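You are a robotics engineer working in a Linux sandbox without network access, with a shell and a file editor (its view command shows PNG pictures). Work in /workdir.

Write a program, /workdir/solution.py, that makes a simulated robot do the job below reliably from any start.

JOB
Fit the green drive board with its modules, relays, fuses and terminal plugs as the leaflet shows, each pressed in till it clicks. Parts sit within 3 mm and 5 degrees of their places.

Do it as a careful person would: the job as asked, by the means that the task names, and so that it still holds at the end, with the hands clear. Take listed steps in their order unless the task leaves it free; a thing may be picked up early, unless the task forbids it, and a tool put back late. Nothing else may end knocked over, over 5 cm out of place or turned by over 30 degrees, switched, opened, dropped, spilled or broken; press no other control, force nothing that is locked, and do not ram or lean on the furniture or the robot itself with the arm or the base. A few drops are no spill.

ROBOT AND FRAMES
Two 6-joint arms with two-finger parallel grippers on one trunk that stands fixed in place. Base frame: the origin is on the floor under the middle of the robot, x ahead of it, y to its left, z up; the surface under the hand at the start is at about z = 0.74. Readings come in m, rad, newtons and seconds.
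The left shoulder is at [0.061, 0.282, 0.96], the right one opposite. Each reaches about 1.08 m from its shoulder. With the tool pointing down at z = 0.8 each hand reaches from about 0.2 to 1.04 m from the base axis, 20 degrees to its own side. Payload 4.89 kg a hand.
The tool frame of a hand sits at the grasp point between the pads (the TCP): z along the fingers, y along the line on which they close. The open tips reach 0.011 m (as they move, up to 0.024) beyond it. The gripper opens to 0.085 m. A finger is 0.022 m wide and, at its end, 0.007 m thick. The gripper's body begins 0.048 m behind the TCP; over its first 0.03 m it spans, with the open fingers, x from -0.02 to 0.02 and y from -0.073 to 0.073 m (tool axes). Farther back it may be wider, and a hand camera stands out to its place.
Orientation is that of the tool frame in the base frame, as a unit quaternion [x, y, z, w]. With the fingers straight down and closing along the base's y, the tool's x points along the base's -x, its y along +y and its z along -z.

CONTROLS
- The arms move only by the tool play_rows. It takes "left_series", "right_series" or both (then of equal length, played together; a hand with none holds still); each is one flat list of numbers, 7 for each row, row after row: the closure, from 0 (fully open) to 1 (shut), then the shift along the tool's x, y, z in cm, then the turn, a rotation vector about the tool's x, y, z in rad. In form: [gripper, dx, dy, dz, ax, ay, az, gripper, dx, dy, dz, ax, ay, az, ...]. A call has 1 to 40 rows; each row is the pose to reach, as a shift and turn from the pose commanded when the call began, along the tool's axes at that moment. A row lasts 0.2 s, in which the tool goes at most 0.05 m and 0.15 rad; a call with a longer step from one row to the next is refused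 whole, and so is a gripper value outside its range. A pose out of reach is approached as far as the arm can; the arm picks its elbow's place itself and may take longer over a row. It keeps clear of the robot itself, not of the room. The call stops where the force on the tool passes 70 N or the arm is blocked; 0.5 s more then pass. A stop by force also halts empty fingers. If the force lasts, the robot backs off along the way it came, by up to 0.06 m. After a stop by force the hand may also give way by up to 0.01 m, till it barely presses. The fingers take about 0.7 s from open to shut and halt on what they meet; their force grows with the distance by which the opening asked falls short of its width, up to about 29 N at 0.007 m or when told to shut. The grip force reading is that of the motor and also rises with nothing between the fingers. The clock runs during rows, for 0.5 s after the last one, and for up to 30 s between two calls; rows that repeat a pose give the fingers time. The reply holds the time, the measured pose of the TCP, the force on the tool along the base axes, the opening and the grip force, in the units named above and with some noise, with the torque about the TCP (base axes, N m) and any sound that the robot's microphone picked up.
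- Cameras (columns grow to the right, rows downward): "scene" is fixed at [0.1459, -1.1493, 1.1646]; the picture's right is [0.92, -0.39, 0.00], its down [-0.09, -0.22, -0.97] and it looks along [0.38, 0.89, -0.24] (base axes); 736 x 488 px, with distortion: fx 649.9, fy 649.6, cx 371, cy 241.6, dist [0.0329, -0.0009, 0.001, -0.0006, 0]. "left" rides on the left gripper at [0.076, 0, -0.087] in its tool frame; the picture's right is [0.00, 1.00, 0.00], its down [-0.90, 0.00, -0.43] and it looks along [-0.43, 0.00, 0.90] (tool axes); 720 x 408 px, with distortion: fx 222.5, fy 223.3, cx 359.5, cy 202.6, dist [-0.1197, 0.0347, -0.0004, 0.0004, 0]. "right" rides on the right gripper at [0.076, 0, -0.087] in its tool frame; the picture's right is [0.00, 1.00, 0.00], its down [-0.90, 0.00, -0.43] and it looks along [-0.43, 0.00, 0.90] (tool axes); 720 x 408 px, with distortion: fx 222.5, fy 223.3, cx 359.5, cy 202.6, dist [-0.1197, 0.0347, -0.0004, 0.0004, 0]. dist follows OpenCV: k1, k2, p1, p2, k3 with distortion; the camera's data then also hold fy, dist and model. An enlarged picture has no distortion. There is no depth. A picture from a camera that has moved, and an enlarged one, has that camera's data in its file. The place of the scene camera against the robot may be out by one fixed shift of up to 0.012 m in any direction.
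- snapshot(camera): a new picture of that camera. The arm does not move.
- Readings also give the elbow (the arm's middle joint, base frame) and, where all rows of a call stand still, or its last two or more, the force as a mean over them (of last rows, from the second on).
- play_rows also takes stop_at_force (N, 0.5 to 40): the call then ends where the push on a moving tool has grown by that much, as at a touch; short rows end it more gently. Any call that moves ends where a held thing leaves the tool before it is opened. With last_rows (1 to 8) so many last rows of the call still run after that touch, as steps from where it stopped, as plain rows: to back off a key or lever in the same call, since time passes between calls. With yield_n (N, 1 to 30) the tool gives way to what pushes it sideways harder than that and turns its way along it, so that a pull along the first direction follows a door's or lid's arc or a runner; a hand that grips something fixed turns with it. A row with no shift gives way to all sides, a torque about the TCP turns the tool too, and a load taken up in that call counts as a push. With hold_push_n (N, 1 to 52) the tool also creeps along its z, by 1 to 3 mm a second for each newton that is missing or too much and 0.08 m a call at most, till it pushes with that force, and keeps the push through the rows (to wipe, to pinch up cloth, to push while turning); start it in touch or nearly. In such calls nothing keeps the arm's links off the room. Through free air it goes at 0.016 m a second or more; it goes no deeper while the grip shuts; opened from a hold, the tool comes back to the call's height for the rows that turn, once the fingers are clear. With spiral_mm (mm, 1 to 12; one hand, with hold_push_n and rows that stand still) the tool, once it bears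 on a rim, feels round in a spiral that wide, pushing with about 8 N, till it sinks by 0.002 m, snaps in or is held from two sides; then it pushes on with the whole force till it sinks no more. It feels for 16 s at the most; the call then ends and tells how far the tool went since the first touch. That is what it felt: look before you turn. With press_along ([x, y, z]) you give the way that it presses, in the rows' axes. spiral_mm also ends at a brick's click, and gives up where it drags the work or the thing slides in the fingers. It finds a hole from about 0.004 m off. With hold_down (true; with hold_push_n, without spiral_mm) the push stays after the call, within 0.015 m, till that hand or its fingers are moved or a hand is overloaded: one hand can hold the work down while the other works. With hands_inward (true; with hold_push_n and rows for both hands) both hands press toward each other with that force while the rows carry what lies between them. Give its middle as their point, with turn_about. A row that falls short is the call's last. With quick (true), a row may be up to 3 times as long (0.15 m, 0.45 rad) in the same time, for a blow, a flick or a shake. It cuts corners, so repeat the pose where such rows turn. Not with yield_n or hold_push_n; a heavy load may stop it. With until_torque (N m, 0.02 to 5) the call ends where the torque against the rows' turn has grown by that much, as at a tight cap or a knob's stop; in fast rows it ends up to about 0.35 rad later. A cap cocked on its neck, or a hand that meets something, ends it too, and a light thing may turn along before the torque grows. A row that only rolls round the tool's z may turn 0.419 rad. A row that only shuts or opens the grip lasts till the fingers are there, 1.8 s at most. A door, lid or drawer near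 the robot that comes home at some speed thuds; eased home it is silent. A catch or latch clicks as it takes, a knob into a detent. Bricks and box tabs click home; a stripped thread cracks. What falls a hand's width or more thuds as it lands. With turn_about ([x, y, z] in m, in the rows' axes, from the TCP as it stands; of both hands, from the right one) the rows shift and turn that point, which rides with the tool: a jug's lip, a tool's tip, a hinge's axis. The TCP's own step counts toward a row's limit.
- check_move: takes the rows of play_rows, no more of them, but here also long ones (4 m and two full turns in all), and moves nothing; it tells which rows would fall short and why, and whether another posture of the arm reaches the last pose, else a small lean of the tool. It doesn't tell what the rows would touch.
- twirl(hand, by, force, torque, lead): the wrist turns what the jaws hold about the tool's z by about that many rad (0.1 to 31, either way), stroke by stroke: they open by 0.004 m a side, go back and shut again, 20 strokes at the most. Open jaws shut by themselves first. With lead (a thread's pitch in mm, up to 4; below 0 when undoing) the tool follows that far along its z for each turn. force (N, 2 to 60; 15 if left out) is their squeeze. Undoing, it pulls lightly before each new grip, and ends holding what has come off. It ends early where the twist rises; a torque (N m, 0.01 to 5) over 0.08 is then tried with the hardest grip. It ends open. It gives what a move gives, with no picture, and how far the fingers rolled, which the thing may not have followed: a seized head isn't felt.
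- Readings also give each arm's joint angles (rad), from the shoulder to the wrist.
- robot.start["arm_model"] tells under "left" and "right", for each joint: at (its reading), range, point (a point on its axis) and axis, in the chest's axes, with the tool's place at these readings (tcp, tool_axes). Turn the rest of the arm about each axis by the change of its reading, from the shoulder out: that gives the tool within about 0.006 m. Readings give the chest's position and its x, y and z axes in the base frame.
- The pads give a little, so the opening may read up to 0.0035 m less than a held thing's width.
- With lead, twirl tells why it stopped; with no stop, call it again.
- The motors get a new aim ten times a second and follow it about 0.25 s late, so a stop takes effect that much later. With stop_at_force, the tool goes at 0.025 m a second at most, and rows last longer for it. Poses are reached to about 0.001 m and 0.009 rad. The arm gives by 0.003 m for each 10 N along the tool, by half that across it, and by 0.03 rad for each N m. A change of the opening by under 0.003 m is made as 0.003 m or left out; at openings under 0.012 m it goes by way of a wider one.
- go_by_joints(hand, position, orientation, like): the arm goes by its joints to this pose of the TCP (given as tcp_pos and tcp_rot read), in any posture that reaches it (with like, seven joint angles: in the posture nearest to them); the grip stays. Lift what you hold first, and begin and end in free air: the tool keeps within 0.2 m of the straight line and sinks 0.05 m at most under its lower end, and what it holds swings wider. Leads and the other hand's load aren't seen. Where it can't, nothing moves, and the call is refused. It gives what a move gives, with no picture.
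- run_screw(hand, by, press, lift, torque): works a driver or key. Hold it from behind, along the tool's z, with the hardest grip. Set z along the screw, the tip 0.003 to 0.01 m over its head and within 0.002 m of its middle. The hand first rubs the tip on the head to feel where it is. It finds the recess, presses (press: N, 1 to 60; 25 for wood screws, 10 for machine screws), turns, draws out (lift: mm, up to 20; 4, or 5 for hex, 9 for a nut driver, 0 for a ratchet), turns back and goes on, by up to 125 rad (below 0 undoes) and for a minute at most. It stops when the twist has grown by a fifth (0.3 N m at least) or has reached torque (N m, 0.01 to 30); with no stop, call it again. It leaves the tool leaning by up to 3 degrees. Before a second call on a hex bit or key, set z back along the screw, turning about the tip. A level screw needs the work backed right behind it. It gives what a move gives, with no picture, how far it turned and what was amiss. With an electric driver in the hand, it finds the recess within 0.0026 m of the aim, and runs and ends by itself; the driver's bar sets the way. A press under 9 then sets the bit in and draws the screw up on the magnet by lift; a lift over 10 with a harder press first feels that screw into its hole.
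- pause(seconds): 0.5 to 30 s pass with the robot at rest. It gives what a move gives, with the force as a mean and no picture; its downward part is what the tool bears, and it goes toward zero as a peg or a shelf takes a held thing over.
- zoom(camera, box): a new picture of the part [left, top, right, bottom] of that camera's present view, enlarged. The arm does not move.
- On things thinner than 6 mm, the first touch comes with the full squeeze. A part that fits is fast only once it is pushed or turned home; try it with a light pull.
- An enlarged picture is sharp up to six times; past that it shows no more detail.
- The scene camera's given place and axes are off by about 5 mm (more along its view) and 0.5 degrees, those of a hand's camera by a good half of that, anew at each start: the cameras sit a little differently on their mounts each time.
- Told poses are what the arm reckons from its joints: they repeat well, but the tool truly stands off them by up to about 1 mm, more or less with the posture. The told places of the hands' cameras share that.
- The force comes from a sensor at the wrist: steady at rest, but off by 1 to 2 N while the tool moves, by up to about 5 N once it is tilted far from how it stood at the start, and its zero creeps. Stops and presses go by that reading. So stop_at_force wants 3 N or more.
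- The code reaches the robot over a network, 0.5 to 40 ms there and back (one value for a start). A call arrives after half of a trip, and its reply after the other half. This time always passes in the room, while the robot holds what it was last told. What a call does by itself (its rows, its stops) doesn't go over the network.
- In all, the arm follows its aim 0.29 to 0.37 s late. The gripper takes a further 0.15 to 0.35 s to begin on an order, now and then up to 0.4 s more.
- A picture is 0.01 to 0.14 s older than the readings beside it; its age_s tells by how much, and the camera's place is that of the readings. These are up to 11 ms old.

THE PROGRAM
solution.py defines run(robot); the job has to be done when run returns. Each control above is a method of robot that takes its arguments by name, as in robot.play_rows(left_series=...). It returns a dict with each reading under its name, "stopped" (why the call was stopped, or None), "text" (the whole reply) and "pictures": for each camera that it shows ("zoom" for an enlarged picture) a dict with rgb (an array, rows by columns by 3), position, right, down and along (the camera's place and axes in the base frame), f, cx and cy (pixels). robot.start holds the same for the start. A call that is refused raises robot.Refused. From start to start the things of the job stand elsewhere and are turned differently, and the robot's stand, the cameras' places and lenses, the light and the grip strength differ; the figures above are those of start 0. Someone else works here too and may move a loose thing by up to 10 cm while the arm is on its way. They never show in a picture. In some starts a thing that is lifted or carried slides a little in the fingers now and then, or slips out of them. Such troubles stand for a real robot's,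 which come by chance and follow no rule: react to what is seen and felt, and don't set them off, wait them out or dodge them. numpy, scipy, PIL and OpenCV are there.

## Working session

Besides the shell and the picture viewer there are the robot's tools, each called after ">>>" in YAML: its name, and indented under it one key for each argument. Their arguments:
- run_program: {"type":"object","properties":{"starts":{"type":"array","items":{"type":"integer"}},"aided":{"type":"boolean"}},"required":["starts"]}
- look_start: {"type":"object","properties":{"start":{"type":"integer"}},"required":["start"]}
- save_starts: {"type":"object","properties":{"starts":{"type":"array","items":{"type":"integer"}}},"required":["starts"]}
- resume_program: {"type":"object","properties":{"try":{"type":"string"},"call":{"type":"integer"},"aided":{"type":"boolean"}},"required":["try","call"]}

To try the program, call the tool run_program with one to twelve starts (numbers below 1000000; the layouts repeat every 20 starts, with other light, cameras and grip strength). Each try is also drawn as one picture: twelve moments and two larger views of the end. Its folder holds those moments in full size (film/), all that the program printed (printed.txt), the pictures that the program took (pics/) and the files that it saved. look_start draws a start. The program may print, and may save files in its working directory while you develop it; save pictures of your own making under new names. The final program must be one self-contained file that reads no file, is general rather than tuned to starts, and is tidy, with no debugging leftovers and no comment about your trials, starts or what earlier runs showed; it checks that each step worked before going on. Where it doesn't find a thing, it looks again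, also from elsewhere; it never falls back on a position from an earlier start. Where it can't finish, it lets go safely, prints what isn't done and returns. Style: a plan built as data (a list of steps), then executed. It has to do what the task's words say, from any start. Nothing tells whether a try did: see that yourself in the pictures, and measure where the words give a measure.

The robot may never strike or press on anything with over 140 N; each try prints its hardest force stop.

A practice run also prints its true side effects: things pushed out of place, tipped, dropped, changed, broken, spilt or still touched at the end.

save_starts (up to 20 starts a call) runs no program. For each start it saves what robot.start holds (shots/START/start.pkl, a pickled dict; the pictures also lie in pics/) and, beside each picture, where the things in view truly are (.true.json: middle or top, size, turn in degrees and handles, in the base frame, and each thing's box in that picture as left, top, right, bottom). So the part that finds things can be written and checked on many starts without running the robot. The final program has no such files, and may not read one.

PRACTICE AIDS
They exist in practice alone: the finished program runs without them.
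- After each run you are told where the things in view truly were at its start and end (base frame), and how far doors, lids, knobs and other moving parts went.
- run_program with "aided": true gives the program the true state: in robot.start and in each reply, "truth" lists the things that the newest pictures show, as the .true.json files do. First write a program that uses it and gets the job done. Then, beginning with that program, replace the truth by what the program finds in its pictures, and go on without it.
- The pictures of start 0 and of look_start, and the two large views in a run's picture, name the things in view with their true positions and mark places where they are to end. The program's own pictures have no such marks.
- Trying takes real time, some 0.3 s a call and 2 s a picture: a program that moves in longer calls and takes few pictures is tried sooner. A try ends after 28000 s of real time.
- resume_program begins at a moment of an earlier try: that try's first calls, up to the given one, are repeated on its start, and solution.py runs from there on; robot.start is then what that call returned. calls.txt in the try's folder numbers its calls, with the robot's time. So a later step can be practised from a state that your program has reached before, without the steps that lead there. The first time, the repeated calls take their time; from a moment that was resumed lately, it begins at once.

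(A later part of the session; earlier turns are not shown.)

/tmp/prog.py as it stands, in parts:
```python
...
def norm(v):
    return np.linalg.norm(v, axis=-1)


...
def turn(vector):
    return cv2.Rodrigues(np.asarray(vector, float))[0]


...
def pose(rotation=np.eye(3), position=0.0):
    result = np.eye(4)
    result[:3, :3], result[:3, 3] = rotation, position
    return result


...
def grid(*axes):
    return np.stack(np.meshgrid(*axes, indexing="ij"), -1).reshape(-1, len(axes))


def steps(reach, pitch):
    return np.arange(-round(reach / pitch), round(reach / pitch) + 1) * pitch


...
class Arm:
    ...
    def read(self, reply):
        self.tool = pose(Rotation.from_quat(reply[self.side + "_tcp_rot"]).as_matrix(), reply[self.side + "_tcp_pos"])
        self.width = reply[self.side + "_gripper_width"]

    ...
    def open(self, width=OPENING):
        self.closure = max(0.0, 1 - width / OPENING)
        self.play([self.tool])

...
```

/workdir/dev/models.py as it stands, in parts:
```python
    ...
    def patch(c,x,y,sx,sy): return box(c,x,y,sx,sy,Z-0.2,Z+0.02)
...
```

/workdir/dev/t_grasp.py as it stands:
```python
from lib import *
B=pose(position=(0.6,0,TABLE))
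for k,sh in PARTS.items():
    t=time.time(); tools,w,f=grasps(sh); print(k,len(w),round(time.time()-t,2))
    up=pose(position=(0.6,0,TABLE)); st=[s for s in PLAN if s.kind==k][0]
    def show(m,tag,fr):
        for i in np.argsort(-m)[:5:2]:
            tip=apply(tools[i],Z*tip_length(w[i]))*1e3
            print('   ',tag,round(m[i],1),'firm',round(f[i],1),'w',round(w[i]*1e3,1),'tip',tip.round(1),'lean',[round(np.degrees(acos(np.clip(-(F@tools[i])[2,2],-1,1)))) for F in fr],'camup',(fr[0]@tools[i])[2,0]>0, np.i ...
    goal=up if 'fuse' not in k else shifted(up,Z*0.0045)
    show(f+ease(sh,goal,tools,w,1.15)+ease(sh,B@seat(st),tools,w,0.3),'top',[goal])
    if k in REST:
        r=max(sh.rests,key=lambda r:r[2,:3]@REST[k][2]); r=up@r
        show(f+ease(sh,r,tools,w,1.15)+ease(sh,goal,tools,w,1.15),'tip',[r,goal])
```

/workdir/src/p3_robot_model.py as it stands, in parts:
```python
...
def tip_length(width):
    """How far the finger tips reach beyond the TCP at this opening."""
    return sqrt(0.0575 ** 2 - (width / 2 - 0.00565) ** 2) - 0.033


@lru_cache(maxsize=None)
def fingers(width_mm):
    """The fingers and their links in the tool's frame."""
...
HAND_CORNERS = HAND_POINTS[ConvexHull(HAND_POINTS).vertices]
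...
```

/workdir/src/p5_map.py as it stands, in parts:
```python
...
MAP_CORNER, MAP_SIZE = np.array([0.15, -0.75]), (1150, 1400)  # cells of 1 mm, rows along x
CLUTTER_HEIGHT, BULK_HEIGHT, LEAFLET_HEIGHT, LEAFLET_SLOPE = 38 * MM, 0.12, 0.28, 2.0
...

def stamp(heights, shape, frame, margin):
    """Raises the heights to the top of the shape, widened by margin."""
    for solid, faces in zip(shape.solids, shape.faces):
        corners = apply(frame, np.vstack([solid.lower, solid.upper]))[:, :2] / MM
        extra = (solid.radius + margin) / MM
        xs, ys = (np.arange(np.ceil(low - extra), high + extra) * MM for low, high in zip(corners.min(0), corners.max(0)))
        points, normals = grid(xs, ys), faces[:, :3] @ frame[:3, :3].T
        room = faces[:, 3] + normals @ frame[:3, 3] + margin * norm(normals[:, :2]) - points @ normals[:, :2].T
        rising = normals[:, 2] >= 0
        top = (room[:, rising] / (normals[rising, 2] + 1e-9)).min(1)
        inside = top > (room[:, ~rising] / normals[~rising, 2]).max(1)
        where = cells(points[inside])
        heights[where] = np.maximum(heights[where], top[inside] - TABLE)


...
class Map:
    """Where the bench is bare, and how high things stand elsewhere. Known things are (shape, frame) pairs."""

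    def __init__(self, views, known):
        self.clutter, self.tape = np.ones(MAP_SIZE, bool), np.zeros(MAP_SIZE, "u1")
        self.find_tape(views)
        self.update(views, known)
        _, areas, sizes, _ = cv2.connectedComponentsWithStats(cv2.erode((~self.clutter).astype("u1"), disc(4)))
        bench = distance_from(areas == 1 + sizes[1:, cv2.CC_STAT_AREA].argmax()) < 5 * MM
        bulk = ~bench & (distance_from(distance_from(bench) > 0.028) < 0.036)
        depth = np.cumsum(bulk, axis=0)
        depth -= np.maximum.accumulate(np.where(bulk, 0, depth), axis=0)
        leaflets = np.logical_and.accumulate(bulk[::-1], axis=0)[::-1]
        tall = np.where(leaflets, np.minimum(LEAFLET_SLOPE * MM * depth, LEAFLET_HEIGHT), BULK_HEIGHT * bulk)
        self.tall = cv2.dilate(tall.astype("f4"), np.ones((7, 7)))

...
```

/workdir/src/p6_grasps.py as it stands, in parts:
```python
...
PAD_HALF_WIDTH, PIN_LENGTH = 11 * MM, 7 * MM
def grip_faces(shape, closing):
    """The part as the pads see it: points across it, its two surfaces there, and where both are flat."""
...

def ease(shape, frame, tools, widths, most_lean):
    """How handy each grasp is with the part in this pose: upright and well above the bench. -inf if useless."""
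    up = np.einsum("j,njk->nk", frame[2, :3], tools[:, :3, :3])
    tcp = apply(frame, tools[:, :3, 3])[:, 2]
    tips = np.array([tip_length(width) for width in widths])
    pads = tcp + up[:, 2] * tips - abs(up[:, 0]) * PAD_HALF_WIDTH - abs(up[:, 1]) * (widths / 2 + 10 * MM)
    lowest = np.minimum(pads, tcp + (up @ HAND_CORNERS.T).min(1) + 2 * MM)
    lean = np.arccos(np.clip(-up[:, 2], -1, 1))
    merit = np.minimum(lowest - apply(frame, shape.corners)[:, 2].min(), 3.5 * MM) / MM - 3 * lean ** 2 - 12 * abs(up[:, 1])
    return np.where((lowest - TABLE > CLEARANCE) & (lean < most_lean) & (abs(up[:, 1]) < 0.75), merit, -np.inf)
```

View /tmp/m.png

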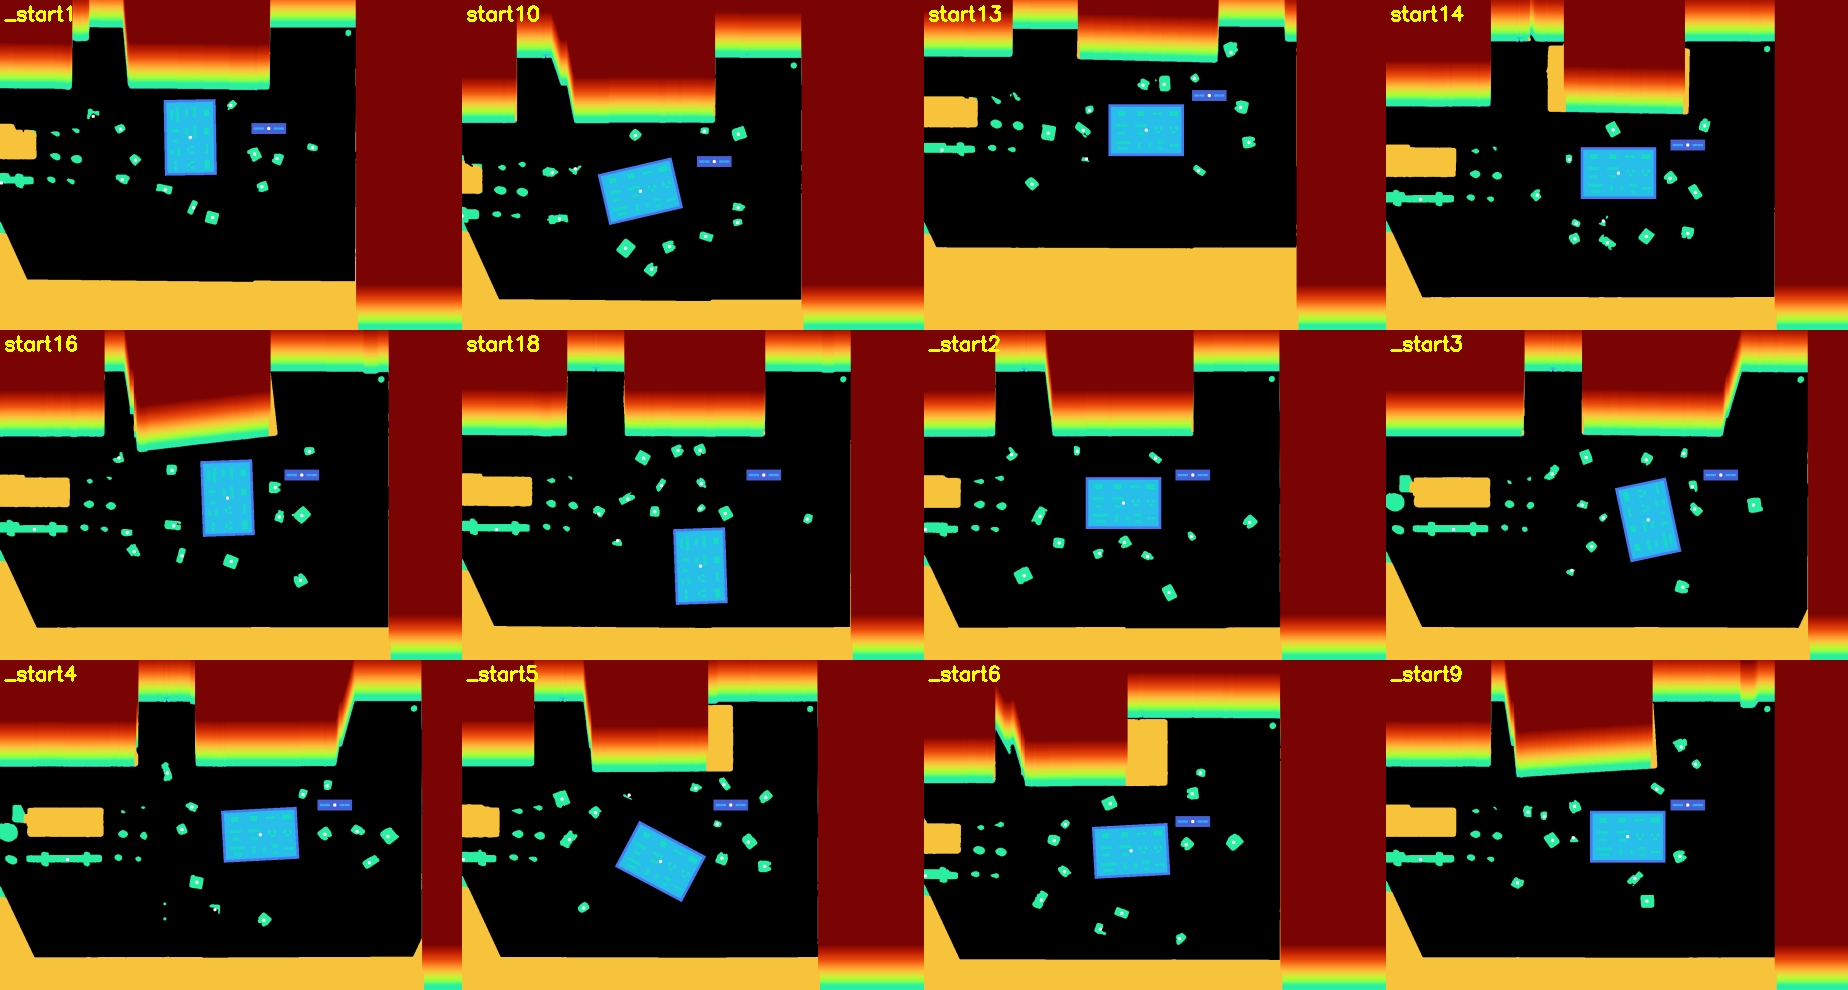

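```bash
cd /workdir/src && python3 - <<'E'
s=open('p5_map.py').read()
a=s.index("        depth = np.cumsum(bulk"); b=s.index("        self.tall =")
s=s[:a]+'''        depth = run_lengths(bulk)
        leaflets = (depth + run_lengths(bulk[::-1])[::-1] > 0.12) & (np.arange(MAP_SIZE[0]) > MAP_SIZE[0] * 0.4)[:, None]
        tall = np.where(leaflets, np.minimum(LEAFLET_SLOPE * depth, LEAFLET_HEIGHT), BULK_HEIGHT * bulk)
'''+s[b:]
s=s.replace('''def stamp(''','''def run_lengths(mask):
    """How far each cell lies behind the near edge of its patch."""
    count = np.cumsum(mask, axis=0, dtype="f4")
    return (count - np.maximum.accumulate(np.where(mask, 0, count), axis=0)) * MM


def stamp(''')
s=s.replace('''    """Where the bench is bare, and how high things stand elsewhere. Known things are (shape, frame) pairs."""
''','''    """Where the bench is bare, and how high things stand elsewhere.

    What is neither bare nor a known thing, given as (shape, frame), is clutter; wide clutter is
    taller, and the deep patches at the back are the leaflets, which lean away from their feet.
    """
''')
open('p5_map.py','w').write(s)
s=open('p3_robot_model.py').read()
s=s.replace("return sqrt(0.0575 ** 2","return np.sqrt(0.0575 ** 2")
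open('p3_robot_model.py','w').write(s)
s=open('p6_grasps.py').read()
a=s.index("@lru_cache(maxsize=None)\ndef grasps"); b=s.index("def ease(")
s=s[:a]+'''@lru_cache(maxsize=2)
def grasps(shape):
    """All pinches across the part's x or y: arrays of tool poses, widths, and how firm they are (in mm)."""
    found, centre = [], shape.centre_of_mass
    asides, depths = grid(steps(10.5 * MM, 1.5 * MM), np.arange(-7, 17, 1.25) * MM).T
    for closing in (X, Y):
        points, high, low, good = grip_faces(shape, closing)
        for angle in np.arange(72) * pi / 36:
            z = turn(angle * closing) @ -Z
            x = np.cross(closing, z)
            plane = (points - centre) @ np.c_[x, z]
            inside = np.minimum(PAD_HALF_WIDTH - abs(plane[:, 0] - asides[:, None]), depths[:, None] - plane[:, 1])
            top, bottom = np.where(inside > -MM, high, -1).max(1), np.where(inside > -MM, low, 1).min(1)
            touch = (inside > 0) & good & (high > top[:, None] - 0.3 * MM) & (low < bottom[:, None] + 0.3 * MM)
            share = touch / np.maximum(touch.sum(1, keepdims=True), 1)
            spread = np.sqrt(np.maximum(share @ np.sum(plane ** 2, 1) - np.sum((share @ plane) ** 2, 1), 0))
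            overlap, between = (inside * touch).max(1), (top + bottom) / 2
            contact = share @ points + np.outer(between - shape.middle @ closing, closing)
            firmness = (np.minimum(overlap, 9 * MM) + 0.5 * np.minimum(spread, 7 * MM) - 0.25 * norm(contact[:, :2])
                        - 0.1 * abs(contact[:, 2] - centre[2]) - 0.05 * (abs(asides) + depths)) / MM
            holds = (overlap > 2.5 * MM) & (spread > 2.5 * MM)
            widths = (top - bottom)[holds]
            for flip in (1, -1):
                tools = np.tile(pose(np.c_[flip * x, flip * closing, z]), (len(widths), 1, 1))
                tools[:, :3, 3] = centre + np.c_[asides[holds], between[holds] - centre @ closing,
                                                 depths[holds] - tip_length(widths)] @ np.array([x, closing, z])
                found.append((tools, widths, firmness[holds]))
    return [np.concatenate(column) for column in zip(*found)]


'''+s[b:]
s=s.replace('''    tips = np.array([tip_length(width) for width in widths])
    pads = tcp + up[:, 2] * tips -''','''    pads = tcp + up[:, 2] * tip_length(widths) -''')
s=s.replace("(up @ HAND_CORNERS.T).min(1) + 2 * MM)","(up.astype('f4') @ HAND_CORNERS.T.astype('f4')).min(1))".replace("'",'"'))
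open('p6_grasps.py','w').write(s)
E
cd /workdir/dev && sed -i 's/1.15/1.07/g' t_grasp.py && OMP_NUM_THREADS=1 python3 t_grasp.py | grep -v yellow
```

```text
controller 68360 0.29
    top 16.5 firm 9.5 w 24.6 tip [-0.1  0.   9.7] lean [0] camup False 2140
    top 16.3 firm 9.3 w 24.6 tip [-1.6  0.   9.7] lean [0] camup False 2140
    top 16.2 firm 9.2 w 24.6 tip [1.4 0.  9.7] lean [0] camup False 2140
converter 64616 0.2
    top 14.3 firm 7.3 w 42.0 tip [ 0.  -0.4  3.7] lean [0] camup False 1512
    top 14.3 firm 7.3 w 42.0 tip [ 0.  -0.4  3.7] lean [0] camup False 1512
    top 13.9 firm 6.9 w 22.0 tip [-1.8  0.   3.7] lean [0] camup False 1512
radio 59728 0.19
    top 12.9 firm 5.9 w 28.0 tip [-0.   0.   4.1] lean [0] camup False 1214
    top 12.8 firm 6.2 w 24.0 tip [ 0.  -0.3  4.3] lean [5] camup False 1214
    top 12.8 firm 5.8 w 24.0 tip [0.  0.4 4.1] lean [0] camup False 1214
    tip 3.0 firm 3.1 w 28.0 tip [ 1.4  0.  11.2] lean [47, 60] camup False 4
    tip 2.4 firm 3.1 w 28.0 tip [-0.4  0.  11.9] lean [47, 60] camup False 4
    tip -inf firm 7.0 w 28.0 tip [-6.6  0.   1. ] lean [112, 5] camup True 4
bridge 69682 0.36
    top 18.6 firm 11.7 w 26.0 tip [ 0.   1.2 14.9] lean [5] camup True 3926
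    top 18.6 firm 11.6 w 26.0 tip [ 0.   1.3 13.7] lean [5] camup False 3926
    top 18.6 firm 11.8 w 26.0 tip [ 0.   1.3 13.7] lean [10] camup True 3926
relay 86400 0.39
    top 18.9 firm 11.9 w 26.0 tip [-0.  0. 12.] lean [0] camup False 8336
    top 18.9 firm 11.9 w 26.0 tip [-0.  0. 12.] lean [0] camup False 8336
    top 18.9 firm 11.9 w 26.0 tip [-0.   0.  15.8] lean [0] camup False 8336
    tip 14.2 firm 11.0 w 26.0 tip [-2.3  0.  19.3] lean [40, 50] camup True 1468
    tip 14.2 firm 10.9 w 26.0 tip [-1.2  0.  20. ] lean [45, 45] camup False 1468
    tip 14.2 firm 10.9 w 26.0 tip [-2.3  0.  17.4] lean [40, 50] camup False 1468
pink fuse 61028 0.26
    top 18.2 firm 11.2 w 8.8 tip [-0.   0.  21.2] lean [0] camup False 7120
    top 18.2 firm 11.2 w 8.8 tip [ 0.2  0.  21.2] lean [5] camup True 7120
    top 18.2 firm 11.2 w 8.8 tip [-0.2  0.  21.2] lean [5] camup False 7120
    tip 5.8 firm 3.4 w 28.0 tip [ 0.   5.4 12. ] lean [38, 50] camup False 21
    tip 5.1 firm 4.4 w 28.0 tip [ 0.   4.4 11.2] lean [38, 50] camup False 21
    tip 5.0 firm 3.7 w 28.0 tip [ 0.   6.1 10.2] lean [48, 40] camup True 21
    top 18.2 firm 11.2 w 8.8 tip [-0.   0.  21.2] lean [0] camup False 7120
    top 18.2 firm 11.2 w 8.8 tip [ 0.2  0.  21.2] lean [5] camup True 7120
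    top 18.2 firm 11.2 w 8.8 tip [-0.2  0.  21.2] lean [5] camup False 7120
    tip 5.8 firm 3.4 w 28.0 tip [ 0.   5.4 12. ] lean [38, 50] camup False 21
    tip 5.1 firm 4.4 w 28.0 tip [ 0.   4.4 11.2] lean [38, 50] camup False 21
    tip 5.0 firm 3.7 w 28.0 tip [ 0.   6.1 10.2] lean [48, 40] camup True 21
orange plug 80886 0.19
    top 18.9 firm 11.9 w 15.0 tip [-0.   0.   9.4] lean [0] camup False 6224
    top 18.9 firm 11.9 w 15.0 tip [-0.   0.   8.1] lean [0] camup False 6224
    top 18.9 firm 11.9 w 15.0 tip [-0.   0.  11.9] lean [0] camup False 6224
    tip 12.1 firm 10.1 w 24.8 tip [ 0.   0.6 14. ] lean [30, 60] camup False 439
    tip 12.0 firm 9.8 w 24.8 tip [ 0.   1.5 12.8] lean [35, 55] camup False 439
    tip 12.0 firm 8.8 w 24.8 tip [ 0.   2.5 13.5] lean [35, 55] camup False 439
green plug 79328 0.16
    top 18.9 firm 11.9 w 15.0 tip [0.  0.  8.2] lean [0] camup False 6244
    top 18.8 firm 11.8 w 15.0 tip [0. 0. 7.] lean [0] camup False 6244
    top 18.8 firm 11.8 w 15.0 tip [1.5 0.  8.2] lean [0] camup False 6244
    tip 12.3 firm 10.2 w 17.2 tip [ 0.   0.6 14.1] lean [30, 60] camup False 446
    tip 12.0 firm 9.7 w 17.2 tip [ 0.   1.5 12.9] lean [35, 55] camup False 446
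    tip 12.0 firm 9.1 w 17.2 tip [ 0.   1.7 14.7] lean [30, 60] camup False 446
```

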